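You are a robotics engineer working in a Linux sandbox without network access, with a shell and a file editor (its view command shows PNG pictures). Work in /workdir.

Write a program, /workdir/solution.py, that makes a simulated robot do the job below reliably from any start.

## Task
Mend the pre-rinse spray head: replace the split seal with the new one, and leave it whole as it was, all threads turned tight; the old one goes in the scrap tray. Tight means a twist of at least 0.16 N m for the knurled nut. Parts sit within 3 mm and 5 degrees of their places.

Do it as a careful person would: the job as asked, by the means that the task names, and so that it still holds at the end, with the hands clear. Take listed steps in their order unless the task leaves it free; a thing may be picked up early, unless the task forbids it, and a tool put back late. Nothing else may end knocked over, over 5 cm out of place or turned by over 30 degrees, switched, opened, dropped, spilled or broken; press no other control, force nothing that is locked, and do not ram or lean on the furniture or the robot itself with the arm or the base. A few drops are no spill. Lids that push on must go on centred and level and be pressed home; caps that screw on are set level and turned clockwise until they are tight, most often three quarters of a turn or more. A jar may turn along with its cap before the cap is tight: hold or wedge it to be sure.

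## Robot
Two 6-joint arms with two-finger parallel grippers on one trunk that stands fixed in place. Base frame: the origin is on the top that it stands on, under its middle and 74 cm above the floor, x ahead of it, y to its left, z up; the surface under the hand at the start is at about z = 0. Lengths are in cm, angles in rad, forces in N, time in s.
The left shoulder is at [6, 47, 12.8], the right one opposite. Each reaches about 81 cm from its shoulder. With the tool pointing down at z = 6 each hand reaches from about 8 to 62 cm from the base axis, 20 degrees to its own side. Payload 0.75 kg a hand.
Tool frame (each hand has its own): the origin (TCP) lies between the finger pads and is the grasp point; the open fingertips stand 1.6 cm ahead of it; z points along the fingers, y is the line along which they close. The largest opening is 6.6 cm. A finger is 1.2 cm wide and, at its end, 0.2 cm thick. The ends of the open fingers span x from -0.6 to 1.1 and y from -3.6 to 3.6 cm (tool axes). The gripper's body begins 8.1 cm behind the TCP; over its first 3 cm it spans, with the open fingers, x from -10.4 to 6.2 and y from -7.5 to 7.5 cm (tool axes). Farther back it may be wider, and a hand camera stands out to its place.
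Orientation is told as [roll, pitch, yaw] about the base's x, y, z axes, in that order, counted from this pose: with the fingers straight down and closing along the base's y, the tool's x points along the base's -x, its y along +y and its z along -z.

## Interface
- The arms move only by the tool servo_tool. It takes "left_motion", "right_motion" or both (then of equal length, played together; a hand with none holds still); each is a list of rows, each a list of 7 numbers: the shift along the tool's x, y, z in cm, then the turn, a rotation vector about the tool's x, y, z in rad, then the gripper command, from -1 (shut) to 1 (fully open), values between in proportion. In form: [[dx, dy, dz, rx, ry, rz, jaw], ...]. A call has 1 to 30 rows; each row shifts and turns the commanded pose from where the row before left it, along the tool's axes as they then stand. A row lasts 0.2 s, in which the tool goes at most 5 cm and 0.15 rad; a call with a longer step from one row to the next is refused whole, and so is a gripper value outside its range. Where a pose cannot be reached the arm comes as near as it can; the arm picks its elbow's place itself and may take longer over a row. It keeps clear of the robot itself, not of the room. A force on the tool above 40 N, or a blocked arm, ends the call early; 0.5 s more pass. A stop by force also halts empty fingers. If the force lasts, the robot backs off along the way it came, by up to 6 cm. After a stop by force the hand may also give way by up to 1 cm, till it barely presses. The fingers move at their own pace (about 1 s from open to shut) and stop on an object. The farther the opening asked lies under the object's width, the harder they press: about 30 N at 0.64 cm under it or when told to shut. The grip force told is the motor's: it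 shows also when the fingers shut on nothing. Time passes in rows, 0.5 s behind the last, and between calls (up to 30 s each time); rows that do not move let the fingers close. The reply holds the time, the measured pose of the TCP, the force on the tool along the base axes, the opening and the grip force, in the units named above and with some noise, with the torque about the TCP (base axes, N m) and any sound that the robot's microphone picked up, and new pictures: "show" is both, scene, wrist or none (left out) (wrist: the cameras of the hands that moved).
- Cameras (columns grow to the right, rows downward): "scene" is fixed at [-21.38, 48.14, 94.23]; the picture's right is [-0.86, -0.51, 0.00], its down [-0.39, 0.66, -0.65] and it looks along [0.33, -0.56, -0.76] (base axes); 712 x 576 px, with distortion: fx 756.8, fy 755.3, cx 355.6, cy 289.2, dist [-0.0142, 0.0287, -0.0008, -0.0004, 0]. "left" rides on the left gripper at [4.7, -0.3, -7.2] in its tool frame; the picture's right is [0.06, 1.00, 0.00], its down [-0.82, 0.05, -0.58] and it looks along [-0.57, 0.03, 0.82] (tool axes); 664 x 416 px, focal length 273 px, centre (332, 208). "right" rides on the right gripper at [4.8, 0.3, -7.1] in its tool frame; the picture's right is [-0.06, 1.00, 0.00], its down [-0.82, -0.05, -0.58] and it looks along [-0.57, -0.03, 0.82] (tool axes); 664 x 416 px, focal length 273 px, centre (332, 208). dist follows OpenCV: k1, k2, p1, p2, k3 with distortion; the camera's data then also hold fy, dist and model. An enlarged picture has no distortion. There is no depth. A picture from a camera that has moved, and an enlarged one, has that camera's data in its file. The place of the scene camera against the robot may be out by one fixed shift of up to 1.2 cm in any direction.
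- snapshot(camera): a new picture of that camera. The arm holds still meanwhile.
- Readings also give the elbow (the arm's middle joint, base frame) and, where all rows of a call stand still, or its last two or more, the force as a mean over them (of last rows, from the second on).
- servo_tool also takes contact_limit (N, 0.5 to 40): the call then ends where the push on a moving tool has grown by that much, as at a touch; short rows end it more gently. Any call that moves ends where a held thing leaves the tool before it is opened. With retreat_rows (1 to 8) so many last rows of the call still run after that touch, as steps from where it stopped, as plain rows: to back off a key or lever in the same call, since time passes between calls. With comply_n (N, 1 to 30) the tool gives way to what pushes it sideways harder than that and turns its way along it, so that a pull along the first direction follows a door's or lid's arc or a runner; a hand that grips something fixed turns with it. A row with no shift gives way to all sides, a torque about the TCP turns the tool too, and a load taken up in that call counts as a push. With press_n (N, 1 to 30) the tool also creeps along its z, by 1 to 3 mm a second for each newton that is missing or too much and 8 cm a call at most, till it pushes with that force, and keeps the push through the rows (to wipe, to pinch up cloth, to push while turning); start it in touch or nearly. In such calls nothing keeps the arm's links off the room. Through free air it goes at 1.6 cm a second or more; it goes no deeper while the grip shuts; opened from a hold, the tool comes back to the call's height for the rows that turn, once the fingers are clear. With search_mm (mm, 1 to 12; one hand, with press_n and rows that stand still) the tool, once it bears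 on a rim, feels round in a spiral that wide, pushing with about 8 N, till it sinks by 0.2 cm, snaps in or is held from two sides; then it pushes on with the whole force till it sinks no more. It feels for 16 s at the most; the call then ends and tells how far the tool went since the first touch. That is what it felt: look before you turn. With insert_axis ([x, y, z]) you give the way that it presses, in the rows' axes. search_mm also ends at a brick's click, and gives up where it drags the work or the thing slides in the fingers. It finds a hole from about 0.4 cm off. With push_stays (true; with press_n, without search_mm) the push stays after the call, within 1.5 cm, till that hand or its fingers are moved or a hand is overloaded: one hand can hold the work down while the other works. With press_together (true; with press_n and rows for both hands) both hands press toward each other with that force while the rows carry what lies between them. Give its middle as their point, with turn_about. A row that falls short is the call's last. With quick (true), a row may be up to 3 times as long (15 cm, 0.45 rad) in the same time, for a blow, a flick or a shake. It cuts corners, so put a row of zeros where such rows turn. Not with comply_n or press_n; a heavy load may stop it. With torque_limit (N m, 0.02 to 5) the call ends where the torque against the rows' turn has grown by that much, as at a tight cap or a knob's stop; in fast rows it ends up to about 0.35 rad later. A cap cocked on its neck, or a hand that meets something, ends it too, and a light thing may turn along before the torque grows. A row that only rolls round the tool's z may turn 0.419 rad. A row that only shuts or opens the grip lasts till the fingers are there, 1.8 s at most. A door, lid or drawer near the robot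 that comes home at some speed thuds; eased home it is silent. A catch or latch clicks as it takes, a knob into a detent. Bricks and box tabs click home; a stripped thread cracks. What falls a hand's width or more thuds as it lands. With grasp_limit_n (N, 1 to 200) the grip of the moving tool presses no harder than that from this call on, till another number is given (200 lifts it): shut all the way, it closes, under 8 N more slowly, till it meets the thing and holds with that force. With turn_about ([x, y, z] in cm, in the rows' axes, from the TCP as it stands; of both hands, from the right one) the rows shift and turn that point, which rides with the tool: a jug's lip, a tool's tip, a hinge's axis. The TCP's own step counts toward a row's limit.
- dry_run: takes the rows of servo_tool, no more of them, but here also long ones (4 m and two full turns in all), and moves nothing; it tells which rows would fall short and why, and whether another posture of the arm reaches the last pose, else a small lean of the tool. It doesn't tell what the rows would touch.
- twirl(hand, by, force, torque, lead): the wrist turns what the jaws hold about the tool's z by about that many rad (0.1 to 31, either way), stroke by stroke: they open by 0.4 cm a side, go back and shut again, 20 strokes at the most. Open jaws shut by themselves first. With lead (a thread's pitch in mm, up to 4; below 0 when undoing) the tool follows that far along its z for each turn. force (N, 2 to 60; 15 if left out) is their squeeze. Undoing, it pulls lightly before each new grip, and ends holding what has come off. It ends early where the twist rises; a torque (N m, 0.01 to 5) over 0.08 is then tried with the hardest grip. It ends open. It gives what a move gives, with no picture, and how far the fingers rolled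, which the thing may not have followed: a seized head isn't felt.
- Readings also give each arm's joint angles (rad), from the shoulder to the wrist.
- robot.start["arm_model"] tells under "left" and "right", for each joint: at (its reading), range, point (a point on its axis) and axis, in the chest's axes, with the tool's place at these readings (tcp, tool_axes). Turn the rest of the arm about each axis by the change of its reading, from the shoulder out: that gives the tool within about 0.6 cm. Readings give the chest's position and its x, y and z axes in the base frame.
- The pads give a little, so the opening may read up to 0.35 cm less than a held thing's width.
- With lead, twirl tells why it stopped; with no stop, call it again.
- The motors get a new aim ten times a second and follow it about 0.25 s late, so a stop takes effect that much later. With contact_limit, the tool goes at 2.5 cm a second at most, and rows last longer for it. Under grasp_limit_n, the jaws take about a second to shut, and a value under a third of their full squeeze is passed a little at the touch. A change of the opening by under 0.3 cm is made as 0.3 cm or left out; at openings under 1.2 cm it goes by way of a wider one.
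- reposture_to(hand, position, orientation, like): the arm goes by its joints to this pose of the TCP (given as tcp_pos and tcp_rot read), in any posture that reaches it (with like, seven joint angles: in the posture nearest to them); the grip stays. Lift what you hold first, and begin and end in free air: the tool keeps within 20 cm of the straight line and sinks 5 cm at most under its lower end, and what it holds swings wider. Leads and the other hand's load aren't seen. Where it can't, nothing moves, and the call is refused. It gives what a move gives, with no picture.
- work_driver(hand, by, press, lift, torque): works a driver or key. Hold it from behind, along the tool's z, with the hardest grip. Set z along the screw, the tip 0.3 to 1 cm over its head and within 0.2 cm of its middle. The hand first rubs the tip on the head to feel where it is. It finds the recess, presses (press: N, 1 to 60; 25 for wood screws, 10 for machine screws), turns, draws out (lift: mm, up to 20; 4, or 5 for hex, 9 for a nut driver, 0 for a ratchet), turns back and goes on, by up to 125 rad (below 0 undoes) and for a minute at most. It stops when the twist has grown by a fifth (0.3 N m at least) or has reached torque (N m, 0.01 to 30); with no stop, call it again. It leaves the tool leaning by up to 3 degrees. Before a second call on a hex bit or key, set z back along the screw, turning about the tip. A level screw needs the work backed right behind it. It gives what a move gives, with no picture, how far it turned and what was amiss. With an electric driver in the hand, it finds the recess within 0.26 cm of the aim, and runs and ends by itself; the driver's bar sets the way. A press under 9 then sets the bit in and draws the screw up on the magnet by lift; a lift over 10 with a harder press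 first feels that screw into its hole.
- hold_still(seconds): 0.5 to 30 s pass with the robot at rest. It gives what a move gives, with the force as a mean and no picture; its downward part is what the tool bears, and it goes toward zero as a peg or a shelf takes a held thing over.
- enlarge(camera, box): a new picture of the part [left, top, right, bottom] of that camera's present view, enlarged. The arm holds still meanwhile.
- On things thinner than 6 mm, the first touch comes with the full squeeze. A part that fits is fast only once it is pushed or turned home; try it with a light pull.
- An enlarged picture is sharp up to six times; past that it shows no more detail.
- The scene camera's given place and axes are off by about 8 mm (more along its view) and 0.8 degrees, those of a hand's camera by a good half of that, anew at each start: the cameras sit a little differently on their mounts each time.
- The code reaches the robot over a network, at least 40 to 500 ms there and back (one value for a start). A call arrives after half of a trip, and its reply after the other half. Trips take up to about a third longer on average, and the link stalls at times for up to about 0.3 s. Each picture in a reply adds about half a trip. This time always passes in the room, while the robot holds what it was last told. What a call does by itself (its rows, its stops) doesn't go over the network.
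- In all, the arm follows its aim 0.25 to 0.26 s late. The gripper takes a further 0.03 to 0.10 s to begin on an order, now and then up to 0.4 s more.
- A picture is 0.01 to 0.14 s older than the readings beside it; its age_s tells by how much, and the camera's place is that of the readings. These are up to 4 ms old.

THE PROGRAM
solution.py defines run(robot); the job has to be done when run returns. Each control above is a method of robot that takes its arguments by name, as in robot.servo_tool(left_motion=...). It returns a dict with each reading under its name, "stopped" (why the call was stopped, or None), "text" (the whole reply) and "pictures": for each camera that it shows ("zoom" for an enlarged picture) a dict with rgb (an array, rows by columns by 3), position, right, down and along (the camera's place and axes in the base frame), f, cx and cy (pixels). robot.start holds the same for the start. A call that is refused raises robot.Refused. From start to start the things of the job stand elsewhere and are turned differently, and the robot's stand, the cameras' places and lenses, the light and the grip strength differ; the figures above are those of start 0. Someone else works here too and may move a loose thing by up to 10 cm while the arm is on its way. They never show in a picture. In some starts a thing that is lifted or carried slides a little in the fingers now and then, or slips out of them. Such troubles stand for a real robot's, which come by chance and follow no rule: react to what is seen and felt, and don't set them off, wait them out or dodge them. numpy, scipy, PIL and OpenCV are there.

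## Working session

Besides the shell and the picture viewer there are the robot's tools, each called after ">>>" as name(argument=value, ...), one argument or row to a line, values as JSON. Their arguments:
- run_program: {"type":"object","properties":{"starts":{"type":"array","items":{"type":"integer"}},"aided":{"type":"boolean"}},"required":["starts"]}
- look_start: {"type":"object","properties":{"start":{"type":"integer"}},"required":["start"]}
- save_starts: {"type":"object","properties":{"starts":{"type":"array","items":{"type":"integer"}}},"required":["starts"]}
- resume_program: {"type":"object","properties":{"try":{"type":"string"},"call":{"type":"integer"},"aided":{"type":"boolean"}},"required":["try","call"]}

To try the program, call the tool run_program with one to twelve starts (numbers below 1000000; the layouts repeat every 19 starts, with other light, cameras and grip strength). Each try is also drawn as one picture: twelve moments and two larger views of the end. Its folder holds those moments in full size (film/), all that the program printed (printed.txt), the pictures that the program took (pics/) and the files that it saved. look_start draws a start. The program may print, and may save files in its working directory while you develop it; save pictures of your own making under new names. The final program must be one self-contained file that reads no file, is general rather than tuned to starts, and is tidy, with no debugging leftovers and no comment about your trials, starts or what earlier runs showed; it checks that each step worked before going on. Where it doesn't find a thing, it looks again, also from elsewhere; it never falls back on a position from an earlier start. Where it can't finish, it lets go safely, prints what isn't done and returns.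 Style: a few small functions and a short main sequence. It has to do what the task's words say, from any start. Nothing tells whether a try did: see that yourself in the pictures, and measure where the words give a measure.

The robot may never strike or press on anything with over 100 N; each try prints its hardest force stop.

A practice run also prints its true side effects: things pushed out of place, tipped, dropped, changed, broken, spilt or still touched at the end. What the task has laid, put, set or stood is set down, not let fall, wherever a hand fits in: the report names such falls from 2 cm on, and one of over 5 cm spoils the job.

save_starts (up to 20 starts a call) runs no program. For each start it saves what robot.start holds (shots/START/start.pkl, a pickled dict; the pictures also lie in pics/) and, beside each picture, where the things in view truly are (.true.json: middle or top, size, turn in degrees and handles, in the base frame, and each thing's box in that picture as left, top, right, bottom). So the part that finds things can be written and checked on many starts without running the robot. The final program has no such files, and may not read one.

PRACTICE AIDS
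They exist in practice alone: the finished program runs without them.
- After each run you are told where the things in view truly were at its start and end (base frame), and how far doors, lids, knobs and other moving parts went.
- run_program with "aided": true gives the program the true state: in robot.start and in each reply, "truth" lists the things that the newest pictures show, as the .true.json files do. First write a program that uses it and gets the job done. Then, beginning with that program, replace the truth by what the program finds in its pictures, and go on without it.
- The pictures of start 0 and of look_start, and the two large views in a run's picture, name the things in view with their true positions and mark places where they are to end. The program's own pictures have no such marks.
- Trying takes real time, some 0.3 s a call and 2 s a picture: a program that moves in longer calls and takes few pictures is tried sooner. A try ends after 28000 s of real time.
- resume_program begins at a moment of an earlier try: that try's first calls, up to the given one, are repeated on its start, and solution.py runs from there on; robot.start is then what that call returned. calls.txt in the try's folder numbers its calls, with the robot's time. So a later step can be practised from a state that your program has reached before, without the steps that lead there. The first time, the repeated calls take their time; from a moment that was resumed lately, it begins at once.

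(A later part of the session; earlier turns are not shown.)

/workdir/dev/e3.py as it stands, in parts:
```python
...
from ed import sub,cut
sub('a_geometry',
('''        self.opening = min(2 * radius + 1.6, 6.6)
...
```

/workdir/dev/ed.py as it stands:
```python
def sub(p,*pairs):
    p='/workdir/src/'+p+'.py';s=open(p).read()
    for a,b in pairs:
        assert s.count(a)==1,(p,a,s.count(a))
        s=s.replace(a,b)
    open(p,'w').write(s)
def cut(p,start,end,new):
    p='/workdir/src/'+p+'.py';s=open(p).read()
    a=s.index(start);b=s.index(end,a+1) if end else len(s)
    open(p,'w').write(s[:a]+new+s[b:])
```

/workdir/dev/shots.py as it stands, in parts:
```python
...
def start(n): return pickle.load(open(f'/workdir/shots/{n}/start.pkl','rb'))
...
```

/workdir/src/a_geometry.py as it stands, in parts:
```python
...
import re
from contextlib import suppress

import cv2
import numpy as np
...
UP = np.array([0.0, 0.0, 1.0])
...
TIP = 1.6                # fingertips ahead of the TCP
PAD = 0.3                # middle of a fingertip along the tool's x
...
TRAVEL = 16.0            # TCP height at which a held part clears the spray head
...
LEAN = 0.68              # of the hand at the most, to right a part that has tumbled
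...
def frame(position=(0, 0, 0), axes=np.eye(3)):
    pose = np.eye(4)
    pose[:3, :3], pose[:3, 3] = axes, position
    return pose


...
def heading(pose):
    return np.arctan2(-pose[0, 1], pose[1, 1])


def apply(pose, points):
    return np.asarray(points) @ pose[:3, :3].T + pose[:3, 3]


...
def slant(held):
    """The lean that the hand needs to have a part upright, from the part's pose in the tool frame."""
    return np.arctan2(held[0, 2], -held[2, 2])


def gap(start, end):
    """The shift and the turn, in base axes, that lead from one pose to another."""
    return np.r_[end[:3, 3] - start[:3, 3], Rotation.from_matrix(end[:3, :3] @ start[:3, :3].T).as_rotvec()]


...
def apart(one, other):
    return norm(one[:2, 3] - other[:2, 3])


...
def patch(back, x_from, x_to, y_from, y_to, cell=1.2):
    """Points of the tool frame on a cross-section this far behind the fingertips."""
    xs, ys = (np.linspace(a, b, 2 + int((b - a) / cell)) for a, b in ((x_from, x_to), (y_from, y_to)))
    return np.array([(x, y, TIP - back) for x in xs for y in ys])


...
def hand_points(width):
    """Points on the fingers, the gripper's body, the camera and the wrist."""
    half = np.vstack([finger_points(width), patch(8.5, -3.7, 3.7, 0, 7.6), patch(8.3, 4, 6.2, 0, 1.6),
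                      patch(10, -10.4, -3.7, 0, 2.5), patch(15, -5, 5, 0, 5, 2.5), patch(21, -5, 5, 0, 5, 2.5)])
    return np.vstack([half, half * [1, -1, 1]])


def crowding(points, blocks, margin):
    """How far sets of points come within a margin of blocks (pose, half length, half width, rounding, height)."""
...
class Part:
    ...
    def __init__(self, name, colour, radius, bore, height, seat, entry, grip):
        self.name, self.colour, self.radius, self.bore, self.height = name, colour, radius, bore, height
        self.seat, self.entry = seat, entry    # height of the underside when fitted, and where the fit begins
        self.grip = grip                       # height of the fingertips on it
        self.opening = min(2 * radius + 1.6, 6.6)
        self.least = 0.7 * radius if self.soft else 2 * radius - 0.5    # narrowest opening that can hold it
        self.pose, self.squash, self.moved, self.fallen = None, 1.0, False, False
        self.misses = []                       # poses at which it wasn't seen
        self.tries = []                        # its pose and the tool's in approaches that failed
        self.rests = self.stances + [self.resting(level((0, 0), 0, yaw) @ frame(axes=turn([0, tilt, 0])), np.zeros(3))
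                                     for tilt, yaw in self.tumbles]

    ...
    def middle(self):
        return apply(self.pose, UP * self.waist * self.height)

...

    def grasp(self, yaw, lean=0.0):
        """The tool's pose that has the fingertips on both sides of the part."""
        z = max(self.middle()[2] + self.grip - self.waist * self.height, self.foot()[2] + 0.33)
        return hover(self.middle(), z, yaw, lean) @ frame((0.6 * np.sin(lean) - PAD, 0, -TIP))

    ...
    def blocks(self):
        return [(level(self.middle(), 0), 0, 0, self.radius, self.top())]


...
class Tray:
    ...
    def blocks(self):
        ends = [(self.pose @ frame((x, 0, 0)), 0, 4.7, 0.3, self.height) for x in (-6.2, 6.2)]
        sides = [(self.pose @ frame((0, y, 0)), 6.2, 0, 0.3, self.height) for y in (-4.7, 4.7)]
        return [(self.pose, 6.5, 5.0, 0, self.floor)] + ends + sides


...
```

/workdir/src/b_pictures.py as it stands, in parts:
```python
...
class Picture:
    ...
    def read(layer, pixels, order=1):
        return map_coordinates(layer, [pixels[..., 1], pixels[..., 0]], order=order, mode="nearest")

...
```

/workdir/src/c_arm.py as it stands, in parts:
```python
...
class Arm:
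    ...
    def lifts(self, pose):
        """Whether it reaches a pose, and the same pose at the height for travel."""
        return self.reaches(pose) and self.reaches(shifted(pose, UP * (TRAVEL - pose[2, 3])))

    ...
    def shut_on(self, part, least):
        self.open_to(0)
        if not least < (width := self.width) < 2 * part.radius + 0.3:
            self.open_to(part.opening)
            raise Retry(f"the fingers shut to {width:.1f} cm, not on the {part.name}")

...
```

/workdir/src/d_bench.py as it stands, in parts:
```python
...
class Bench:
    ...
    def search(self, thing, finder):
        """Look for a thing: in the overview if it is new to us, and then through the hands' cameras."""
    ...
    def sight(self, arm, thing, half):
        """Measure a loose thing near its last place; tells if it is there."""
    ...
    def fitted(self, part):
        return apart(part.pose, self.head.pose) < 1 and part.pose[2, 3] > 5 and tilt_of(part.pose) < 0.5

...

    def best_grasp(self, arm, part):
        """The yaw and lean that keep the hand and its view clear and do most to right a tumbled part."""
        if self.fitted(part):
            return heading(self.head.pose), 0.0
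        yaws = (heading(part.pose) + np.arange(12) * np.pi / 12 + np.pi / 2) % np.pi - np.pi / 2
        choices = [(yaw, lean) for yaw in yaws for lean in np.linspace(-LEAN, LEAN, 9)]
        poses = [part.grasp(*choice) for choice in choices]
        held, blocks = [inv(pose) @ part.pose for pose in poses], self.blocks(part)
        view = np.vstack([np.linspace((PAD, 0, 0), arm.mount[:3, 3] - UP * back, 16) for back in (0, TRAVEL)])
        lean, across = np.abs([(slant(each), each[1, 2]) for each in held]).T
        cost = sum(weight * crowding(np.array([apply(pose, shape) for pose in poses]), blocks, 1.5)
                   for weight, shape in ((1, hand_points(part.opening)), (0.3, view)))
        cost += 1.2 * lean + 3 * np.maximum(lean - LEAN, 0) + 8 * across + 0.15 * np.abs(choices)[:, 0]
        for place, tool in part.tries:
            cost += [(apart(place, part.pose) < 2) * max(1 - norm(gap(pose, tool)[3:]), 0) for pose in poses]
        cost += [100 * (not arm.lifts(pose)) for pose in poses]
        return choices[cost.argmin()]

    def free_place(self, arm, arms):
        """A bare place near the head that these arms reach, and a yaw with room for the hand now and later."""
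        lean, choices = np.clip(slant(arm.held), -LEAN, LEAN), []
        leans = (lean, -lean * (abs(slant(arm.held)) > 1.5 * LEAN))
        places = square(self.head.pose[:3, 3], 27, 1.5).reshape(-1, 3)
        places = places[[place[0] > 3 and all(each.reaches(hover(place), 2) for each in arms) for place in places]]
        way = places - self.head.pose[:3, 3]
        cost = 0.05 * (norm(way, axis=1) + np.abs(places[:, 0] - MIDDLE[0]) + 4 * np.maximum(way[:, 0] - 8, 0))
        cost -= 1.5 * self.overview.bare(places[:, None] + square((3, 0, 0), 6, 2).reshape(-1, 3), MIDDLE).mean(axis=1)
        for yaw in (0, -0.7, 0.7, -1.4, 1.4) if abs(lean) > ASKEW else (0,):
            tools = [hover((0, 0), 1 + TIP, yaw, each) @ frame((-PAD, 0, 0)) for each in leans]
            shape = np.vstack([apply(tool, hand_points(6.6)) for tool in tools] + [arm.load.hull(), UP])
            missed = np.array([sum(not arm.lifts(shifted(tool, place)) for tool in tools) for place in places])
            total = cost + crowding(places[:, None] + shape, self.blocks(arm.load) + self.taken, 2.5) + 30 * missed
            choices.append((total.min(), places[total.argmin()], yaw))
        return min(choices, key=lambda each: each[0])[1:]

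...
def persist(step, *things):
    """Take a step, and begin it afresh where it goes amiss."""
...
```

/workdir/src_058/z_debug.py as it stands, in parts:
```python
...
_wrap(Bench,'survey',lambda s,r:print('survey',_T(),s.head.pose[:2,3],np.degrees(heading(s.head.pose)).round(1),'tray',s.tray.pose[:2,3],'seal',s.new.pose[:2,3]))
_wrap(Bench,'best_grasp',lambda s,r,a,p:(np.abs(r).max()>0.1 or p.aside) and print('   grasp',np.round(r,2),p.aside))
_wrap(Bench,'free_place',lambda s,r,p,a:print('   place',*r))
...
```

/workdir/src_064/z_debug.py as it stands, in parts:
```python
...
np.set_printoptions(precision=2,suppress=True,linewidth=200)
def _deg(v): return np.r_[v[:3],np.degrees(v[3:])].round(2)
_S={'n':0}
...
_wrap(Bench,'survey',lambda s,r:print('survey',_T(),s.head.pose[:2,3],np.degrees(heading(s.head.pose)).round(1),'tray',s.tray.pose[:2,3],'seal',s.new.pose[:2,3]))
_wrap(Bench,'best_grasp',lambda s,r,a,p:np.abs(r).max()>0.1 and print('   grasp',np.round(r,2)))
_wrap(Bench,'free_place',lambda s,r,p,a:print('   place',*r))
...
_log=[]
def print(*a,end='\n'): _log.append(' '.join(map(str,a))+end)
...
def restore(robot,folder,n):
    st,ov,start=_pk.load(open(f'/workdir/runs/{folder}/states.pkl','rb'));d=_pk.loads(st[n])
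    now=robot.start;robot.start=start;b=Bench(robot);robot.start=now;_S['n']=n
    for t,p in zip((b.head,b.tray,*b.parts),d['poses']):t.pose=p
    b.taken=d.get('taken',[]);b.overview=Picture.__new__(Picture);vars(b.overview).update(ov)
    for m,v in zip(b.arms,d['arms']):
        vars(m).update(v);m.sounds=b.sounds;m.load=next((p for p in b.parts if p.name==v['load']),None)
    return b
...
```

>>> run_program(
  starts=[148,149,150,151,152,153,154,155,156,157,158,159],
)

```text
start 148: the program ran to its end; ended at 927 s after 760 calls; force stops 0; side effects: none; picture: runs/065_start148/film.png
truly, at the start (base frame, cm): new seal middle [12.0, -19.2, 0.5], turned -101.0 degrees; spray face middle [17.5, -8.0, 8.4], turned -90.0 degrees; bumper ring middle [17.5, -8.0, 7.7], turned -90.0 degrees; knurled nut middle [17.5, -8.0, 9.9], turned -90.0 degrees; spray scrap top [24.5, 8.8, 0.4], turned -62.0 degrees; scrap tray middle [24.5, 8.8, 1.3], turned -62.0 degrees; leaflet middle [52.5, -15.8, 13.3], turned -105.0 degrees
truly, at the end (base frame, cm): spray face middle [17.5, -8.0, 8.4], turned -96.0 degrees; bumper ring middle [17.5, -8.0, 7.7], turned -85.0 degrees; knurled nut middle [17.5, -8.0, 9.9], turned 68.0 degrees; split seal middle [24.4, 8.8, 0.9], turned -75.0 degrees; spray scrap top [24.5, 8.8, 0.4], turned -62.0 degrees; tap spares box middle [56.5, -54.0, 5.0], turned -95.0 degrees
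Again, since the knurled nut slipped out of the fingers.
The spray head is mended.

start 149: the program ran to its end; ended at 1182 s after 826 calls; force stops 0; side effects: none; picture: runs/065_start149/film.png
truly, at the start (base frame, cm): new seal middle [33.6, 8.2, 0.5], turned 70.0 degrees; spray face middle [22.5, 2.0, 8.4], turned -90.0 degrees; bumper ring middle [22.5, 2.0, 7.7], turned -90.0 degrees; knurled nut middle [22.5, 2.0, 9.9], turned -90.0 degrees; spray scrap top [10.4, 15.5, 0.4], turned -88.0 degrees; leaflet middle [59.7, 12.5, 13.3], turned -97.0 degrees; scrap tray middle [10.4, 15.5, 1.3], turned -88.0 degrees
truly, at the end (base frame, cm): spray face middle [22.5, 2.1, 8.4], turned -94.0 degrees; bumper ring middle [22.5, 2.0, 7.7], turned -91.0 degrees; knurled nut middle [22.5, 2.0, 9.9], turned 108.0 degrees; split seal middle [10.3, 15.6, 0.9], turned -77.0 degrees; spray scrap top [10.4, 15.5, 0.4], turned -88.0 degrees; tap spares box middle [61.5, -44.0, 5.0], turned -95.0 degrees; scrap tray middle [10.4, 15.5, 1.3], turned -88.0 degrees
Again, since the new seal caught above its seat.
The spray head is mended.

start 150: the program ran to its end; ended at 1043 s after 746 calls; force stops 0; side effects: none; picture: runs/065_start150/film.png
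truly, at the start (base frame, cm): new seal middle [7.6, -13.5, 0.5], turned 163.0 degrees; spray face middle [12.5, 7.0, 8.4], turned -90.0 degrees; bumper ring middle [12.5, 7.0, 7.7], turned -90.0 degrees; knurled nut middle [12.5, 7.0, 9.9], turned -90.0 degrees; spray scrap top [11.9, 25.7, 0.4], turned -106.0 degrees; tap spares box middle [51.5, -39.0, 5.0], turned -95.0 degrees; leaflet middle [44.4, 13.4, 13.3], turned -104.0 degrees; scrap tray middle [11.9, 25.7, 1.3], turned -106.0 degrees
truly, at the end (base frame, cm): spray face middle [12.6, 7.0, 8.4], turned -96.0 degrees; bumper ring middle [12.5, 7.0, 7.7], turned -90.0 degrees; knurled nut middle [12.5, 7.0, 9.9], turned 42.0 degrees; split seal middle [11.8, 25.8, 0.9], turned -87.0 degrees; spray scrap top [11.9, 25.7, 0.4], turned -106.0 degrees; tap spares box middle [51.5, -39.0, 5.0], turned -95.0 degrees; scrap tray middle [11.9, 25.7, 1.3], turned -106.0 degrees; leaflet middle [44.4, 13.4, 13.3], turned -104.0 degrees
The spray head is mended.

start 151: the program ran to its end; ended at 798 s after 724 calls; force stops 0; side effects: none; picture: runs/065_start151/film.png
truly, at the start (base frame, cm): new seal middle [16.0, -20.8, 0.5], turned 78.0 degrees; spray face middle [22.5, -13.0, 8.4], turned -90.0 degrees; bumper ring middle [22.5, -13.0, 7.7], turned -90.0 degrees; knurled nut middle [22.5, -13.0, 9.9], turned -90.0 degrees; spray scrap top [20.6, 10.9, 0.4], turned -56.0 degrees; tap spares box middle [61.5, -59.0, 5.0], turned -95.0 degrees; leaflet middle [62.2, -6.6, 13.3], turned -89.0 degrees
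truly, at the end (base frame, cm): spray face middle [22.5, -13.0, 8.4], turned -96.0 degrees; bumper ring middle [22.5, -13.0, 7.7], turned -88.0 degrees; knurled nut middle [22.5, -13.0, 9.9], turned 72.0 degrees; split seal middle [20.6, 10.8, 0.9], turned -105.0 degrees; spray scrap top [20.6, 10.9, 0.4], turned -56.0 degrees; tap spares box middle [61.5, -59.0, 5.0], turned -95.0 degrees
The spray head is mended.

start 152: the program ran to its end; ended at 913 s after 753 calls; force stops 0; side effects: none; picture: runs/065_start152/film.png
truly, at the start (base frame, cm): new seal middle [6.5, -14.9, 0.5], turned -117.0 degrees; spray face middle [17.5, -8.0, 8.4], turned -90.0 degrees; bumper ring middle [17.5, -8.0, 7.7], turned -90.0 degrees; knurled nut middle [17.5, -8.0, 9.9], turned -90.0 degrees; spray scrap top [15.1, 6.8, 0.4], turned -110.0 degrees; leaflet middle [53.6, -8.1, 13.3], turned -86.0 degrees; tap spares box middle [56.5, -54.0, 5.0], turned -95.0 degrees
truly, at the end (base frame, cm): spray face middle [17.5, -8.1, 8.4], turned -96.0 degrees; bumper ring middle [17.5, -8.0, 7.7], turned -85.0 degrees; knurled nut middle [17.5, -8.0, 9.9], turned 103.0 degrees; split seal middle [15.0, 6.7, 0.9], turned -75.0 degrees; spray scrap top [15.1, 6.8, 0.4], turned -110.0 degrees; tap spares box middle [56.5, -54.0, 5.0], turned -95.0 degrees
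The spray head is mended.

start 153: the program ran to its end; ended at 919 s after 795 calls; force stops 0; side effects: none; picture: runs/065_start153/film.png
truly, at the start (base frame, cm): new seal middle [10.2, -14.7, 0.5], turned 115.0 degrees; spray face middle [12.5, 7.0, 8.4], turned -90.0 degrees; bumper ring middle [12.5, 7.0, 7.7], turned -90.0 degrees; knurled nut middle [12.5, 7.0, 9.9], turned -90.0 degrees; spray scrap top [3.6, 24.9, 0.4], turned -74.0 degrees; leaflet middle [45.2, 11.0, 13.3], turned -106.0 degrees; tap spares box middle [51.5, -39.0, 5.0], turned -95.0 degrees; scrap tray middle [3.6, 24.9, 1.3], turned -74.0 degrees
truly, at the end (base frame, cm): spray face middle [12.5, 7.0, 8.4], turned -87.0 degrees; bumper ring middle [12.5, 7.0, 7.7], turned -91.0 degrees; knurled nut middle [12.5, 7.0, 9.9], turned 101.0 degrees; split seal middle [3.5, 25.0, 0.9], turned -101.0 degrees; spray scrap top [3.6, 24.9, 0.4], turned -74.0 degrees; tap spares box middle [51.5, -39.0, 5.0], turned -95.0 degrees; scrap tray middle [3.6, 24.9, 1.3], turned -74.0 degrees; leaflet middle [45.2, 11.0, 13.3], turned -106.0 degrees
The spray head is mended.

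start 154: the program ran to its end; ended at 1022 s after 706 calls; force stops 0; side effects: none; picture: runs/065_start154/film.png
truly, at the start (base frame, cm): new seal middle [14.7, -24.7, 0.5], turned 139.0 degrees; spray face middle [12.5, -8.0, 8.4], turned -90.0 degrees; bumper ring middle [12.5, -8.0, 7.7], turned -90.0 degrees; knurled nut middle [12.5, -8.0, 9.9], turned -90.0 degrees; spray scrap top [16.7, 8.6, 0.4], turned -112.0 degrees; tap spares box middle [51.5, -54.0, 5.0], turned -95.0 degrees
truly, at the end (base frame, cm): spray face middle [12.4, -8.0, 8.4], turned -83.0 degrees; bumper ring middle [12.5, -8.0, 7.7], turned -90.0 degrees; knurled nut middle [12.5, -8.0, 9.9], turned 85.0 degrees; split seal middle [16.6, 8.6, 0.9], turned -78.0 degrees; spray scrap top [16.7, 8.6, 0.4], turned -112.0 degrees; tap spares box middle [51.5, -54.0, 5.0], turned -95.0 degrees
The spray head is mended.

start 155: the program ran to its end; ended at 837 s after 727 calls; force stops 0; side effects: none; picture: runs/065_start155/film.png
truly, at the start (base frame, cm): new seal middle [25.4, -6.5, 0.5], turned 41.0 degrees; spray face middle [17.5, -3.0, 8.4], turned -90.0 degrees; bumper ring middle [17.5, -3.0, 7.7], turned -90.0 degrees; knurled nut middle [17.5, -3.0, 9.9], turned -90.0 degrees; spray scrap top [13.7, 11.7, 0.4], turned -74.0 degrees; leaflet middle [46.2, -8.4, 13.3], turned -75.0 degrees; scrap tray middle [13.7, 11.7, 1.3], turned -74.0 degrees
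truly, at the end (base frame, cm): spray face middle [17.6, -3.0, 8.4], turned -92.0 degrees; bumper ring middle [17.5, -3.0, 7.7], turned -91.0 degrees; knurled nut middle [17.5, -3.0, 9.9], turned 78.0 degrees; split seal middle [13.6, 11.7, 0.9], turned -90.0 degrees; spray scrap top [13.7, 11.7, 0.4], turned -74.0 degrees; tap spares box middle [56.5, -49.0, 5.0], turned -95.0 degrees
The spray head is mended.

start 156: the program ran to its end; ended at 681 s after 339 calls; force stops 0; side effects: spray nut is still touched; spray scrap is still touched; picture: runs/065_start156/film.png
truly, at the start (base frame, cm): new seal middle [30.7, -15.0, 0.5], turned 177.0 degrees; spray face middle [22.5, 7.0, 8.4], turned -90.0 degrees; bumper ring middle [22.5, 7.0, 7.7], turned -90.0 degrees; knurled nut middle [22.5, 7.0, 9.9], turned -90.0 degrees; spray scrap top [27.4, 20.9, 0.4], turned -109.0 degrees; scrap tray middle [27.4, 20.9, 1.3], turned -109.0 degrees; leaflet middle [55.2, -4.3, 13.3], turned -99.0 degrees; tap spares box middle [61.5, -39.0, 5.0], turned -95.0 degrees
truly, at the end (base frame, cm): new seal middle [30.7, -15.0, 0.5], turned 177.0 degrees; spray face middle [22.5, 7.0, 8.4], turned -90.0 degrees; bumper ring middle [22.5, 7.0, 7.7], turned -90.0 degrees; knurled nut middle [25.9, 48.2, 27.7], turned 21.0 degrees; spray scrap top [24.6, 51.6, 26.0], turned -178.0 degrees; scrap tray middle [24.5, 51.6, 26.8], turned -178.0 degrees; tap spares box middle [61.5, -39.0, 5.0], turned -95.0 degrees
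Again, since the knurled nut slipped out of the fingers.
Again, since the knurled nut wasn't where it was last seen.
Again, since the fingers shut to 0.0 cm, not on the knurled nut.
Again, since the place for the knurled nut isn't free.
Stopped, since the same step went amiss again and again. Not done: take off the

start 157: the program ran to its end; ended at 1012 s after 707 calls; force stops 0; side effects: none; picture: runs/065_start157/film.png
truly, at the start (base frame, cm): new seal middle [11.9, -28.9, 0.5], turned 62.0 degrees; spray face middle [12.5, -8.0, 8.4], turned -90.0 degrees; bumper ring middle [12.5, -8.0, 7.7], turned -90.0 degrees; knurled nut middle [12.5, -8.0, 9.9], turned -90.0 degrees; spray scrap top [15.2, 8.3, 0.4], turned -104.0 degrees; tap spares box middle [51.5, -54.0, 5.0], turned -95.0 degrees; leaflet middle [47.4, -4.0, 13.3], turned -106.0 degrees
truly, at the end (base frame, cm): spray face middle [12.6, -8.0, 8.4], turned -94.0 degrees; bumper ring middle [12.5, -8.0, 7.7], turned -91.0 degrees; knurled nut middle [12.5, -8.0, 9.9], turned 74.0 degrees; split seal middle [15.2, 8.3, 0.9], turned -76.0 degrees; spray scrap top [15.2, 8.3, 0.4], turned -104.0 degrees; tap spares box middle [51.5, -54.0, 5.0], turned -95.0 degrees
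The spray head is mended.

start 158: the program ran to its end; ended at 1007 s after 687 calls; force stops 0; side effects: none; picture: runs/065_start158/film.png
truly, at the start (base frame, cm): new seal middle [5.5, -11.7, 0.5], turned 90.0 degrees; spray face middle [12.5, 2.0, 8.4], turned -90.0 degrees; bumper ring middle [12.5, 2.0, 7.7], turned -90.0 degrees; knurled nut middle [12.5, 2.0, 9.9], turned -90.0 degrees; spray scrap top [6.4, 22.8, 0.4], turned -96.0 degrees; tap spares box middle [51.5, -44.0, 5.0], turned -95.0 degrees; scrap tray middle [6.4, 22.8, 1.3], turned -96.0 degrees; leaflet middle [44.4, -4.4, 13.3], turned -80.0 degrees
truly, at the end (base frame, cm): spray face middle [12.6, 2.0, 8.4], turned -100.0 degrees; bumper ring middle [12.5, 2.0, 7.7], turned -91.0 degrees; knurled nut middle [12.5, 2.0, 9.9], turned 87.0 degrees; split seal middle [6.3, 22.9, 0.9], turned -91.0 degrees; spray scrap top [6.4, 22.8, 0.4], turned -96.0 degrees; tap spares box middle [51.5, -44.0, 5.0], turned -95.0 degrees; scrap tray middle [6.4, 22.8, 1.3], turned -96.0 degrees
The spray head is mended.

start 159: the program ran to its end; ended at 1049 s after 695 calls; force stops 0; side effects: none; picture: runs/065_start159/film.png
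truly, at the start (base frame, cm): new seal middle [10.6, -21.4, 0.5], turned -161.0 degrees; spray face middle [22.5, 2.0, 8.4], turned -90.0 degrees; bumper ring middle [22.5, 2.0, 7.7], turned -90.0 degrees; knurled nut middle [22.5, 2.0, 9.9], turned -90.0 degrees; spray scrap top [14.6, 22.5, 0.4], turned -87.0 degrees; leaflet middle [57.9, -2.9, 13.3], turned -96.0 degrees; scrap tray middle [14.6, 22.5, 1.3], turned -87.0 degrees
truly, at the end (base frame, cm): spray face middle [22.5, 2.0, 8.4], turned -137.0 degrees; bumper ring middle [22.5, 2.0, 7.7], turned -91.0 degrees; knurled nut middle [22.5, 2.0, 9.9], turned 91.0 degrees; split seal middle [14.6, 22.5, 0.9], turned -75.0 degrees; spray scrap top [14.6, 22.5, 0.4], turned -87.0 degrees; tap spares box middle [61.5, -44.0, 5.0], turned -95.0 degrees; scrap tray middle [14.6, 22.5, 1.3], turned -87.0 degrees
Again, since the spray face wasn't where it was last seen.
The spray head is mended.
```

```bash
cd /workdir; sed -n '18,90p' runs/065_start156/log.txt | grep -v "^     \[" | cut -c1-140; grep -n -B14 -A3 "caught above" runs/065_start149/log.txt | cut -c1-160
```

```text
   creep False [ 0.05 -0.01 -0.02] F [1.4, -5.6, -3.8]
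  lay_down left knurled nut [161 251s]
   place [12.1 -4.4  0. ] 0
   STOP
Again, since the knurled nut slipped out of the fingers.
  find left knurled nut [164 256s]
   reg 0.92 err [-2.69 -2.01 -0.04 -5.02  0.89 -0.15] z 15.5
   reg 0.92 err [-2.67 -2.03  0.01 -4.97  0.81 -0.05] z 13.5
   fitted knurled nut False 0.0 [-0.29 -0.43  5.7   0.25 -1.12 -0.77]
   reg 0.91 err [-2.66 -2.01  0.03 -5.01  0.77 -0.11] z 16.7
   fitted knurled nut False 0.0 [-0.29 -0.43  5.7   0.25 -1.12 -0.77]
   reg 0.97 err [-2.63 -1.96  0.04 -5.18  0.41  0.17] z 21.0
   fitted knurled nut False 0.0 [-0.29 -0.43  5.7   0.25 -1.12 -0.77]
   grasp [ 0.79 -0.68]
   sight knurled nut False 0.53 [20.78  5.66  0.  ] tilt 0.0 -0.0 z 15.9 
Again, since the knurled nut wasn't where it was last seen.
  find left knurled nut [186 290s]
   grasp [ 1.51 -0.51]
   sight knurled nut True 0.87 [28.9  23.05 -0.03] tilt 89.6 40.0 z 15.9 
   sight scrap tray True 0.96 [26.63 20.29 -0.59] tilt 2.2 70.0 z 15.9 
  pick left knurled nut [192 303s]
   grasp [0.7 0. ]
   sight knurled nut True 0.97 [28.94 23.13 -0.01] tilt 90.2 42.0 z 7.4 
   sight knurled nut True 0.93 [28.92 23.17  0.01] tilt 89.8 42.0 z 4.7 
   creep True [-0.14  0.13  0.24] F [-4.5, 4.1, 2.9]
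   shut 2.33 32.7
   STOP
Again, since the knurled nut slipped out of the fingers.
  find left knurled nut [225 344s]
   grasp [ 1.05 -0.17]
   sight knurled nut True 0.99 [30.15 22.58 -0.02] tilt 90.1 42.0 z 16.2 
   sight scrap tray True 1.0 [26.48 20.43 -0.16] tilt 0.5 72.0 z 16.2 
  pick left knurled nut [232 354s]
   grasp [0.74 0.  ]
   sight knurled nut True 0.96 [30.14 22.66 -0.  ] tilt 89.8 43.0 z 7.6 
   sight knurled nut True 0.88 [30.15 22.72  0.04] tilt 90.1 43.0 z 4.5 
   creep True [ 0.04 -0.02  2.22] F [-1.8, 1.6, 5.4]
Again, since the fingers shut to 0.0 cm, not on the knurled nut.
  find left knurled nut [249 376s]
   grasp [1.01 0.51]
   sight knurled nut True 0.91 [30.22 22.43 -0.05] tilt 91.1 43.0 z 15.7 
   sight scrap tray True 1.0 [26.29 20.92 -0.07] tilt 0.1 72.0 z 15.7 
  pick left knurled nut [255 385s]
   grasp [1.02 0.34]
   sight knurled nut True 0.87 [30.1  22.61 -0.  ] tilt 90.2 43.0 z 7.4 
   sight knurled nut True 0.97 [30.08 22.62 -0.02] tilt 91.5 43.0 z 4.6 
   creep False [0.02 0.02 0.03] F [-9.6, 6.4, 3.7]
   shut 2.75 33.9
  lay_down left knurled nut [271 411s]
   place [10.6 24.1  0. ] 0.7
   held knurled nut 0.97 [1.74 0.   1.3 ] [-54.33   0.  ] w 2.73 bel [10.18 23.5  15.08] 
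Again, since the place for the knurled nut isn't free.
  lay_down left knurled nut [275 422s]
   place [25.6 33.1  0. ] 1.4
   held knurled nut 0.97 [1.74 0.   1.3 ] [-54.33   0.  ] w 2.7 bel [25.33 32.39 15.  ] 
Again, since the place for the knurled nut isn't free.
  lay_down left knurled nut [279 433s]
   place [ 6.1 19.6  0. ] 0.7
   held knurled nut 0.97 [1.74 0.   1.3 ] [-54.33   0.  ] w 2.67 bel [ 5.39 18.83 15.09] 
Again, since the place for the knurled nut isn't free.
  lay_down left knurled nut [282 444s]
   place [15.1 27.1  0. ] 0.7
   held knurled nut 0.97 [1.74 0.   1.3 ] [-54.33   0.  ] w 2.6 bel [14.81 26.74 15.04] 
81-  pick left new seal [353 503s]
82-   grasp [-1.57  0.  ]
83-   sight new seal True 1.0 [33.89  8.98 -0.13] tilt 0.3 0.0 z 5.6 
84-   sight new seal True 1.0 [33.9   8.97 -0.09] tilt 0.3 0.0 z 2.7 
85-   creep False [ 0.12 -0.14 -0.06] F [-9.4, 13.2, 0.7]
86-   shut 1.7 33.7
87-  fit_on left new seal [377 538s]
88-   held new seal 0.98 [ 0.49 -0.    1.52] [-1.98 -0.13] w 1.7 bel [22.49  2.67 14.45] 
89-   held new seal 0.98 [ 0.51 -0.01  1.49] [-2.29  0.22] w 1.7 bel [22.97  2.71 11.57] 
90-   creep False [ 0.03 -0.04  0.08] F [-2.3, 7.6, 1.3]
91-   held new seal 1.0 [ 0.55 -0.    1.46] [-2.34  0.71] w 3.38 bel [22.88  2.68  9.16] 
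92-   creep True [-0.    0.02  0.91] F [-4.9, 12.1, -1.6]
93-   press 8 {'search_mm': 3} [23.66  2.79  9.3 ] [-2.7, -0.3, 6.2] None
94-   press 8 {'search_mm': 5} [24.03  2.8   9.3 ] [-0.8, -3.9, 20.8] None
95:Again, since the new seal caught above its seat.
96-  fit_on left new seal [422 625s]
97-   held new seal 0.96 [ 0.55 -0.01  1.78] [-4.54  0.38] w 1.7 bel [22.63  2.45 14.86] 
98-   held new seal 0.98 [ 0.55 -0.01  1.79] [-4.44  0.43] w 1.7 bel [22.93  2.7  11.35] 
```

View /workdir/runs/065_start156/film.png

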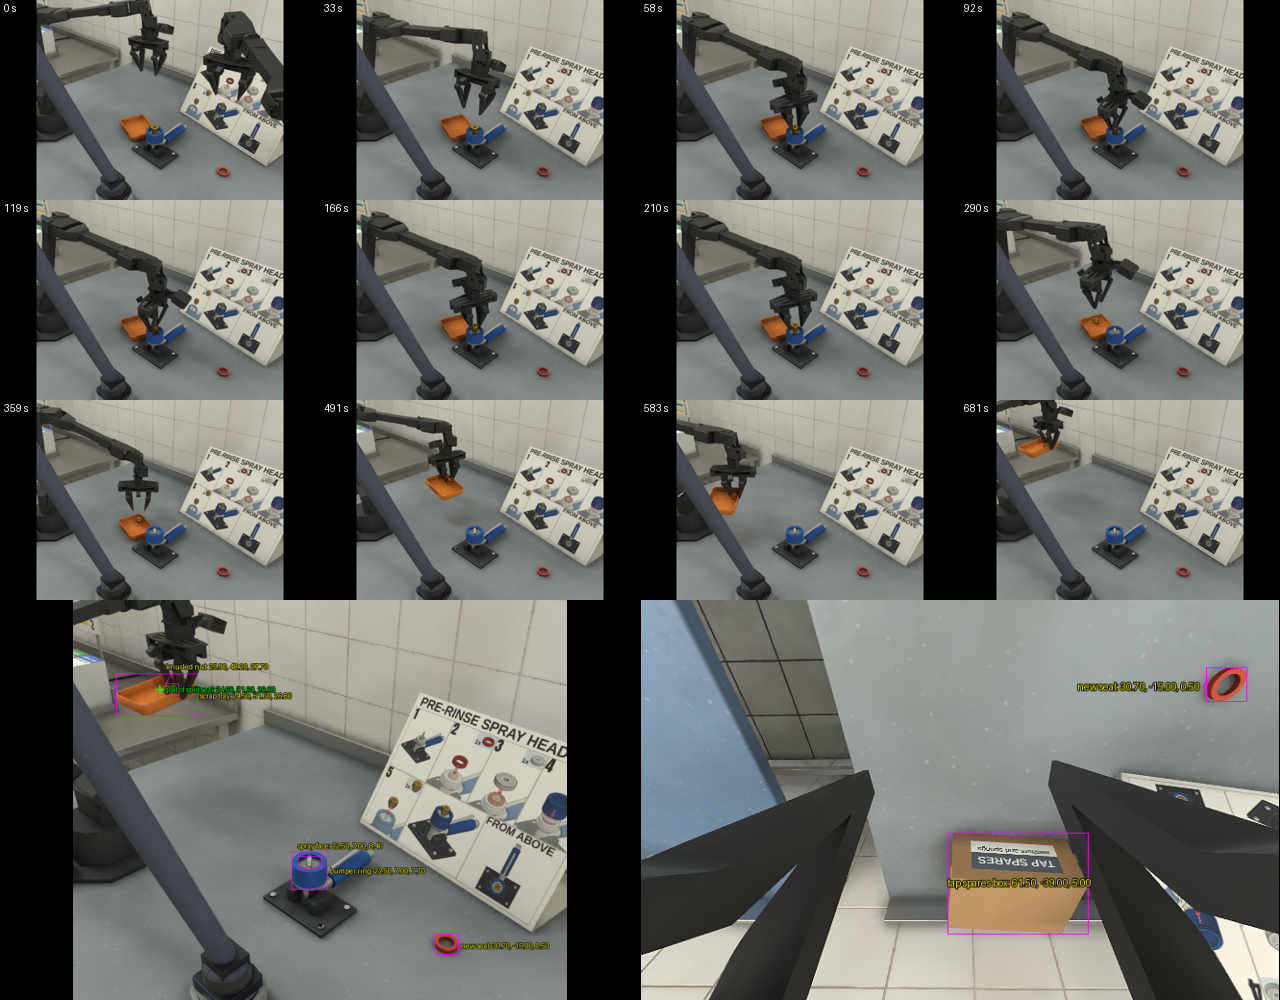

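```bash
cd /workdir; python3 - <<'E'
import glob,re,collections,numpy as np
W=collections.defaultdict(list)
for d in sorted(glob.glob('runs/04[2-9]_*')+glob.glob('runs/05[0-3]_*')+glob.glob('runs/06[3-9]_*')):
    try: t=open(d+'/log.txt').read()
    except: continue
    for m in re.finditer(r'  pick \w+ ([a-z ]+) \[(.*?)(?=  pick |\Z)',t,re.S):
        name,body=m.groups()
        w=re.search(r'shut (\S+)',body)
        if not w: continue
        pre=body[:w.start()];tl=re.findall(r'tilt (\S+)',pre)
        W[name,'head' if not tl else 'tilted' if float(tl[-1])>30 else 'bench'].append(float(w[1]))
for k in sorted(W): print(k,len(W[k]),np.percentile(W[k],[0,2,50,98,100]).round(2), sorted(W[k]) if k[1]=='tilted' else '')
E
sed -n '/pick left knurled nut \[192/,/slipped/p' runs/065_start156/log.txt | grep "^     \[" | cut -c1-150; python3 -m dev.f7 065_start156 "knurled nut" 197 201 236 241 259 262 2>&1 | tail -3; cat dev/f7.py | head -30
```

```text
     [219 334s] left 1 rows [-0.02  0.15 -0.78  0.    0.    0.  ] jaw 0.25 -> [30.32, 25.66, 2.4] F [-4.5, 4.1, 2.9] w 4.1 
     [220 335s] left 1 rows [ 0.01  0.2  -0.37  0.01 -0.   -0.  ] jaw 0.25 -> [30.2, 25.79, 2.43] F [-0.6, -0.3, -1.6] w 4.1 
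     [221 337s] left 2 rows [0. 0. 0. 0. 0. 0.] jaw -1.00 -> [30.2, 25.8, 2.43] F [-0.6, -0.9, 1.2] w 2.33 
     [222 338s] left 3 rows [-0.12  0.   -2.65  0.01 -0.   -0.  ] jaw -1.00 -> [30.18, 25.92, 4.11] F [-0.6, -0.3, -7.7] w 2.33 
     [223 340s] left 7 rows [ -0.33   2.07 -11.93   0.     0.     0.  ] jaw -1.00 -> [30.25, 25.84, 10.16] F [1.1, -1.4, 0.4] w 0.0 stopped in row 4 (
236 knurled nut res True (0.05, 0.03) [(np.float32(0.72), np.float64(0.96), array([-1.1, -0.9,  1.3]), 90), (np.float32(0.56), np.float64(0.55), array([-0.3, -0.2, -0. ]), 1), (np.float32(0.52), np.float64(0.54), array([-0.6,  0.9,  1.3]), 88), (np.float32(0.5), np.float64(0.63), array([-1. , -0.9,  1.2]), 61)] []
259 knurled nut res True (0.05, 0.03) [(np.float32(0.65), np.float64(0.87), array([-1.2, -0.9,  1.3]), 90), (np.float32(0.52), np.float64(0.45), array([-0.2, -0. ,  2.1]), 177), (np.float32(0.46), np.float64(0.46), array([-0.3, -0.1, -0. ]), 0), (np.float32(0.4), np.float64(0.55), array([0.1, 0.9, 1.3]), 89)] []
261 knurled nut res True (0.05, 0.03) [(np.float32(0.62), np.float64(0.97), array([-1.1, -1. ,  1.3]), 92), (np.float32(0.46), np.float64(0.75), array([-1. , -0.9,  1.1]), 71), (np.float32(0.44), np.float64(0.39), array([-0.2, -0.2, -0. ]), 0), (np.float32(0.43), np.float64(0.42), array([-0.4, -0.1,  2.1]), 178)] []
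from dev.f1 import *
import sys
# f7 RUN NAME N... : crops with the candidate fits
run,name=sys.argv[1:3];ns=list(map(int,sys.argv[3:]));ims=[];lab=[]
for f in finds(run):
    if name in f['name'] and (not ns or any(abs(f['n']-n)<=1 for n in ns)):
        p=pic(f);t=things[f['name']];t.squash=f['squash'];around,half,rests=f['args'];sp=(f['spread'] or [(0.3,0.015)])[0]
        G=p.guesses(t,around,half,t.rests if rests else None)
        fits=[(s,)+p.fit(t.outline,g,(0.5,*sp,0.2),(5,4,3,2,2)) for s,g in G[:4]]
        print(f['n'],f['name'],'res',f['result'] is not None,sp,[(round(s,2),round(m,2),(q[:3,3]-around[:3,3]).round(1),round(np.degrees(tilt_of(q)))) for s,q,m in fits],f['truth'] and (f['truth'][0]['centre'],f['truth'][0].get('tilt')))
        best=max(fits,key=lambda e:e[2])[1] if f['result'] is None and fits else f['result'] if f['result'] is not None else around
        c=apply(around if half<5 else best,UP*t.height/2);R=getattr(t,'radius',6)*2
        ims+=[crop(p,c,R,size=300),crop(p,c,R,draw(p,t.outline,best,k=3),size=300)];lab+=[f"{f['n']}",'']
sheet(ims[:24],4,lab)Traceback (most recent call last):
  File "<stdin>", line 11, in <module>
ValueError: could not convert string to float: 'to'
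```

```bash
cd /workdir; cat > dev/q2.py <<'E'
import glob,re,collections,numpy as np
W=collections.defaultdict(list)
for d in sorted(glob.glob('runs/04[2-9]_*')+glob.glob('runs/05[0-3]_*')+glob.glob('runs/06[3-9]_*')):
    try: t=open(d+'/log.txt').read()
    except: continue
    for m in re.finditer(r'  pick \w+ ([a-z ]+) \[(.*?)(?=  pick |\Z)',t,re.S):
        name,body=m.groups()
        w=re.search(r'shut (\d\S+)',body)
        if not w: continue
        pre=body[:w.start()];tl=re.findall(r'tilt (\d\S+)',pre)
        W[name,'head' if not tl else 'tilted' if float(tl[-1])>30 else 'bench'].append(float(w[1]))
for k in sorted(W): print(k,len(W[k]),np.percentile(W[k],[0,2,50,98,100]).round(2), sorted(W[k])[:5] if k[1]=='tilted' else '')
E
python3 dev/q2.py
```

```text
('bumper ring', 'bench') 122 [2.75 2.75 2.84 2.93 2.94] 
('bumper ring', 'head') 127 [5.68 5.7  5.73 5.76 5.8 ] 
('knurled nut', 'bench') 125 [2.33 2.33 2.38 2.42 2.42] 
('knurled nut', 'head') 126 [2.28 2.33 2.39 2.42 2.42] 
('knurled nut', 'tilted') 7 [2.33 2.33 2.34 2.7  2.75] [2.33, 2.34, 2.34, 2.34, 2.34]
('new seal', 'bench') 153 [1.68 1.69 1.72 1.77 1.78] 
('split seal', 'bench') 54 [1.68 1.69 1.73 1.77 1.99] 
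('split seal', 'head') 128 [3.43 3.47 3.48 3.5  3.53] 
('spray face', 'bench') 122 [4.42 4.47 4.58 4.61 4.61] 
('spray face', 'head') 126 [4.58 4.58 4.59 4.61 4.61] 
```

View /workdir/dev/t.png

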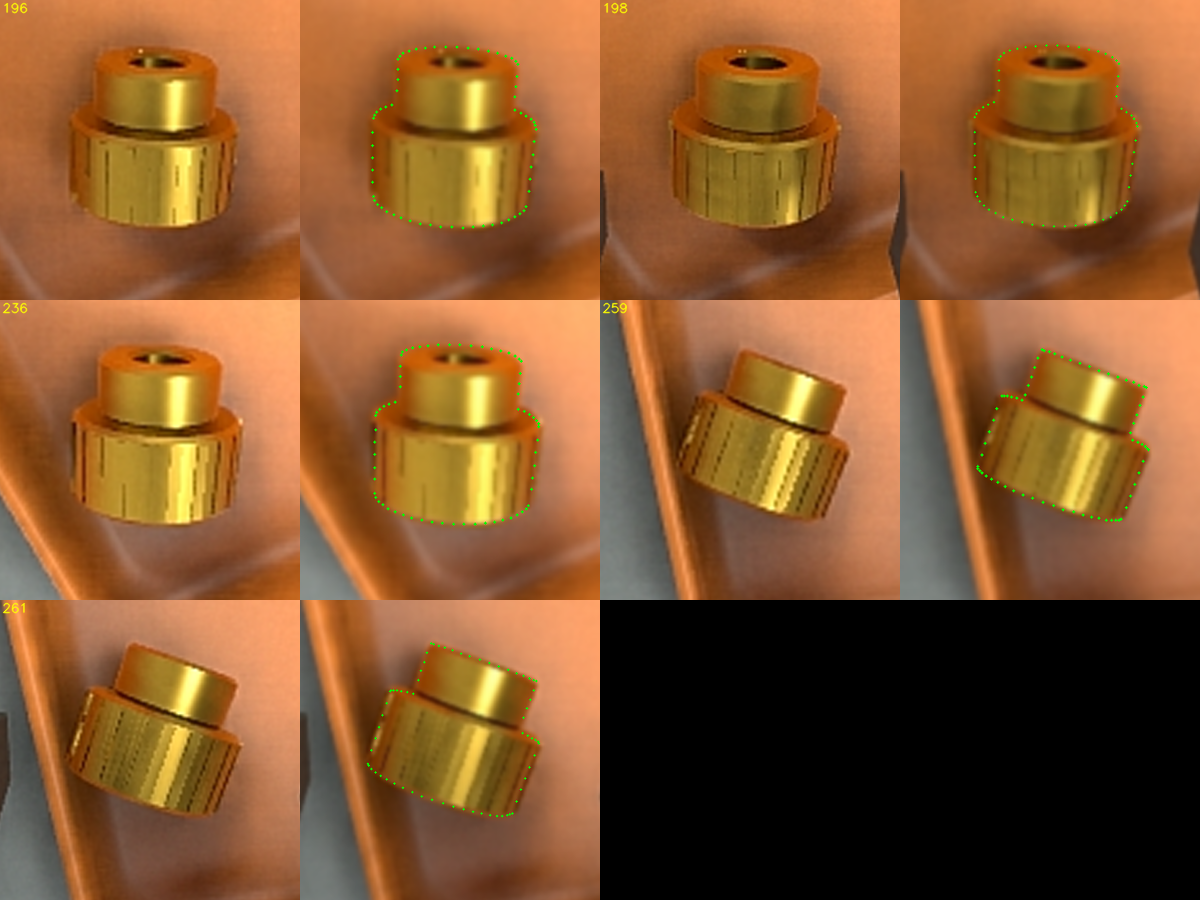

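```bash
cd /workdir; python3 - <<'E'
import sys;sys.path.insert(0,'/workdir/dev')
from ed import *
sub('a_geometry',
('''    def grasp(self, yaw, lean=0.0):
        """The tool's pose that has the fingertips on both sides of the part."""''','''    def grasp(self, yaw, lean, aside):
        """The tool's pose that has the fingertips on both sides of the part, so far aside of its middle."""'''),
("frame((0.6 * np.sin(lean) - PAD, 0, -TIP))","frame((0.6 * np.sin(lean) - PAD, aside, -TIP))"))
sub('c_arm',("< 2 * part.radius + 0.3:","< 2 * part.radius + 0.1:"))
cut('d_bench',"    def best_grasp(","    def free_place(",'''    def best_grasp(self, arm, part):
        """The grasp that keeps the hand, its fingertips and its view clear and does most to right a tumbled part."""
        if self.fitted(part):
            return heading(self.head.pose), 0.0, 0.0
        yaws = (heading(part.pose) + np.arange(12) * np.pi / 12 + np.pi / 2) % np.pi - np.pi / 2
        choices = np.array(list(product(yaws, np.linspace(-LEAN, LEAN, 9), (0, -0.6, 0.6, -1.1, 1.1))))
        poses = np.array([part.grasp(*choice) for choice in choices])
        lean, across = np.abs([(slant(held), held[1, 2]) for held in inv(poses) @ part.pose]).T
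        cost = 1.2 * lean + 3 * np.maximum(lean - LEAN, 0) + 8 * across + np.abs(choices) @ (0.15, 0, 3)
        view = np.vstack([np.linspace((PAD, 0, 0), arm.mount[:3, 3] - UP * back, 16) for back in (0, TRAVEL)])
        tips = patch(0.7, -0.2, 0.8, -part.opening / 2 - 0.1, part.opening / 2 + 0.1, 0.4)
        for weight, shape, margin in ((1, hand_points(part.opening), 1.5), (0.3, view, 1.5), (3, tips, 0.3)):
            cost += weight * crowding(np.array([apply(pose, shape) for pose in poses]), self.blocks(part), margin)
        for place, tool in part.tries:
            cost += [(apart(place, part.pose) < 2) * max(1 - norm(gap(pose, tool)[3:]), 0) for pose in poses]
        cost += [100 * (not arm.lifts(pose)) for pose in poses]
        return choices[cost.argmin()]

''')
sub('a_geometry',("from contextlib import suppress\n","from contextlib import suppress\nfrom itertools import product\n"))
sub('z_debug',("(np.abs(r).max()>0.1 or p.aside) and" if "p.aside" in open('/workdir/src/z_debug.py').read() else "def _deg(v)","np.abs(r).max()>0.1 and" if "p.aside" in open('/workdir/src/z_debug.py').read() else "def _deg(v)"))
E
grep -n "best_grasp" src/z_debug.py
cat > dev/t_n.py <<'E'

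def trial(robot):
    import time
    b=restore(robot,FOLDER,CALL)
    b.nut.fallen=b.nut.moved=True
    t=time.process_time();b.best_grasp(b.arms[0],b.nut);print('cpu',time.process_time()-t)
    try: persist(b.bring,b.nut,None)
    finally: _log[:]=[l for l in _log if not re.search('held|sight.*True|  find| place |STOP',l)]
E
sed "s/FOLDER/'065_start156'/;s/CALL/249/" dev/t_n.py > /tmp/t.py; dev/mk /tmp/t.py
```

```text
42:_wrap(Bench,'best_grasp',lambda s,r,a,p:np.abs(r).max()>0.1 and print('   grasp',np.round(r,2)))
1318 solution.py
```

>>> resume_program(
  try="065_start156",
  call=249,
)

```text
start 156: the program ran to its end; ended at 447 s after 44 calls; force stops 0; side effects: none; picture: runs/066_start156/film.png
truly, at the start (base frame, cm): new seal middle [30.7, -15.0, 0.5], turned 177.0 degrees; spray face middle [22.5, 7.0, 8.4], turned -90.0 degrees; bumper ring middle [22.5, 7.0, 7.7], turned -90.0 degrees; knurled nut middle [22.5, 7.0, 9.9], turned -90.0 degrees; spray scrap top [27.4, 20.9, 0.4], turned -109.0 degrees; scrap tray middle [27.4, 20.9, 1.3], turned -109.0 degrees; leaflet middle [55.2, -4.3, 13.3], turned -99.0 degrees; tap spares box middle [61.5, -39.0, 5.0], turned -95.0 degrees
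truly, at the end (base frame, cm): new seal middle [30.7, -15.0, 0.5], turned 177.0 degrees; spray face middle [22.5, 7.0, 8.4], turned -90.0 degrees; bumper ring middle [22.5, 7.0, 7.7], turned -90.0 degrees; knurled nut middle [26.1, 36.3, 1.3], turned -98.0 degrees; spray scrap top [26.9, 21.9, 0.4], turned -106.0 degrees; scrap tray middle [26.9, 21.9, 1.3], turned -106.0 degrees; tap spares box middle [61.5, -39.0, 5.0], turned -95.0 degrees
   grasp [ 0.75 -0.68  1.1 ]
cpu 0.44704786900000004
   grasp [ 0.75 -0.68  1.1 ]
  pick left knurled nut [255 386s]
   grasp [-0.31  0.34  0.  ]
   creep True [-0.06  0.06  0.97] F [-8.7, 6.6, 0.3]
   shut 2.05 32.8
  lay_down left knurled nut [274 412s]
   creep False [-0.03 -0.07 -0.17] F [-4.7, 7.6, 2.8]
   grasp [1.4  0.51 0.  ]
```

```bash
cd /workdir; python3 - <<'E'
import sys;sys.path.insert(0,'/workdir/dev')
from ed import *
sub('a_geometry',("else 2 * radius - 0.5    # narrowest","else 2 * radius - 0.6    # narrowest"))
E
cat dev/inj.py; sed "s/FOLDER/'065_start156'/;s/CALL/225/" dev/t_n.py > /tmp/t.py; dev/mk /tmp/t.py
```

```text
# ---- practice only: drop the load now and then, to exercise the recovery
_servo=Arm.servo;_inj={}
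def _servo2(a,rows,**o):
    if not _inj: _inj.update(rng=np.random.default_rng(int(1000*np.abs(a.robot.start['left_joint angles']).sum()+1e4*np.abs(a.robot.start['left_force']).sum()+100*np.abs(a.robot.start['right_force']).sum())),n=0)
    rows=np.array(rows,float);g=_inj['rng']
    if a.load and not o and _inj['n']<DROPS and len(rows)>=2 and np.abs(rows[:,:3]).sum()>1.5 and g.random()<RATE.get(a.load.name,0.01)*len(rows):
        k=g.integers(0,len(rows));_inj['n']+=1
        rows=np.vstack([rows[:k],[[*rows[k,:6],min((a.width+1.2+1.5*a.load.soft)/3.3-1,1)]]*min(2,len(rows)-k),[[0,0,0,0,0,0,min((a.width+1.2+1.5*a.load.soft)/3.3-1,1)]]*2,[[0,0,0,0,0,0,-1]]*2])
        print('   INJECT',a.load.name,_T(),a.pose[:3,3])
        a.note(a.robot.servo_tool(**{a.side+'_motion':rows.tolist()}));a.aim=a.read
        rows=[[0,0,0,0,0,0,-1]]*3
    return _servo(a,rows,**o)
Arm.servo=_servo2
DROPS=3;RATE={'knurled nut':0.03,'bumper ring':0.02,'spray face':0.02,'split seal':0.02,'new seal':0.03}
1318 solution.py
```

>>> resume_program(
  try="065_start156",
  call=225,
)

```text
start 156: the program ran to its end; ended at 416 s after 47 calls; force stops 0; side effects: none; picture: runs/067_start156/film.png
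truly, at the start (base frame, cm): new seal middle [30.7, -15.0, 0.5], turned 177.0 degrees; spray face middle [22.5, 7.0, 8.4], turned -90.0 degrees; bumper ring middle [22.5, 7.0, 7.7], turned -90.0 degrees; knurled nut middle [22.5, 7.0, 9.9], turned -90.0 degrees; spray scrap top [27.4, 20.9, 0.4], turned -109.0 degrees; scrap tray middle [27.4, 20.9, 1.3], turned -109.0 degrees; leaflet middle [55.2, -4.3, 13.3], turned -99.0 degrees; tap spares box middle [61.5, -39.0, 5.0], turned -95.0 degrees
truly, at the end (base frame, cm): new seal middle [30.7, -15.0, 0.5], turned 177.0 degrees; spray face middle [22.5, 7.0, 8.4], turned -90.0 degrees; bumper ring middle [22.5, 7.0, 7.7], turned -90.0 degrees; knurled nut middle [25.7, 34.0, 1.3], turned 83.0 degrees; spray scrap top [26.9, 22.8, 0.4], turned -107.0 degrees; scrap tray middle [26.9, 22.8, 1.3], turned -107.0 degrees; tap spares box middle [61.5, -39.0, 5.0], turned -95.0 degrees
   grasp [0.69 0.68 0.  ]
cpu 0.46947387900000004
   grasp [ 1.05 -0.17  0.  ]
  pick left knurled nut [232 354s]
   grasp [-0.31  0.   -0.6 ]
   creep True [-0.04 -0.01  0.18] F [5.9, -3.3, 5.6]
   shut 2.08 33.5
  lay_down left knurled nut [254 384s]
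   creep False [ 0.01  0.05 -0.25] F [-5.1, 7.9, 1.8]
   grasp [1.4  0.68 0.  ]
```

```bash
cd /workdir; dev/mk dev/inj.py
```

```text
1325 solution.py
```

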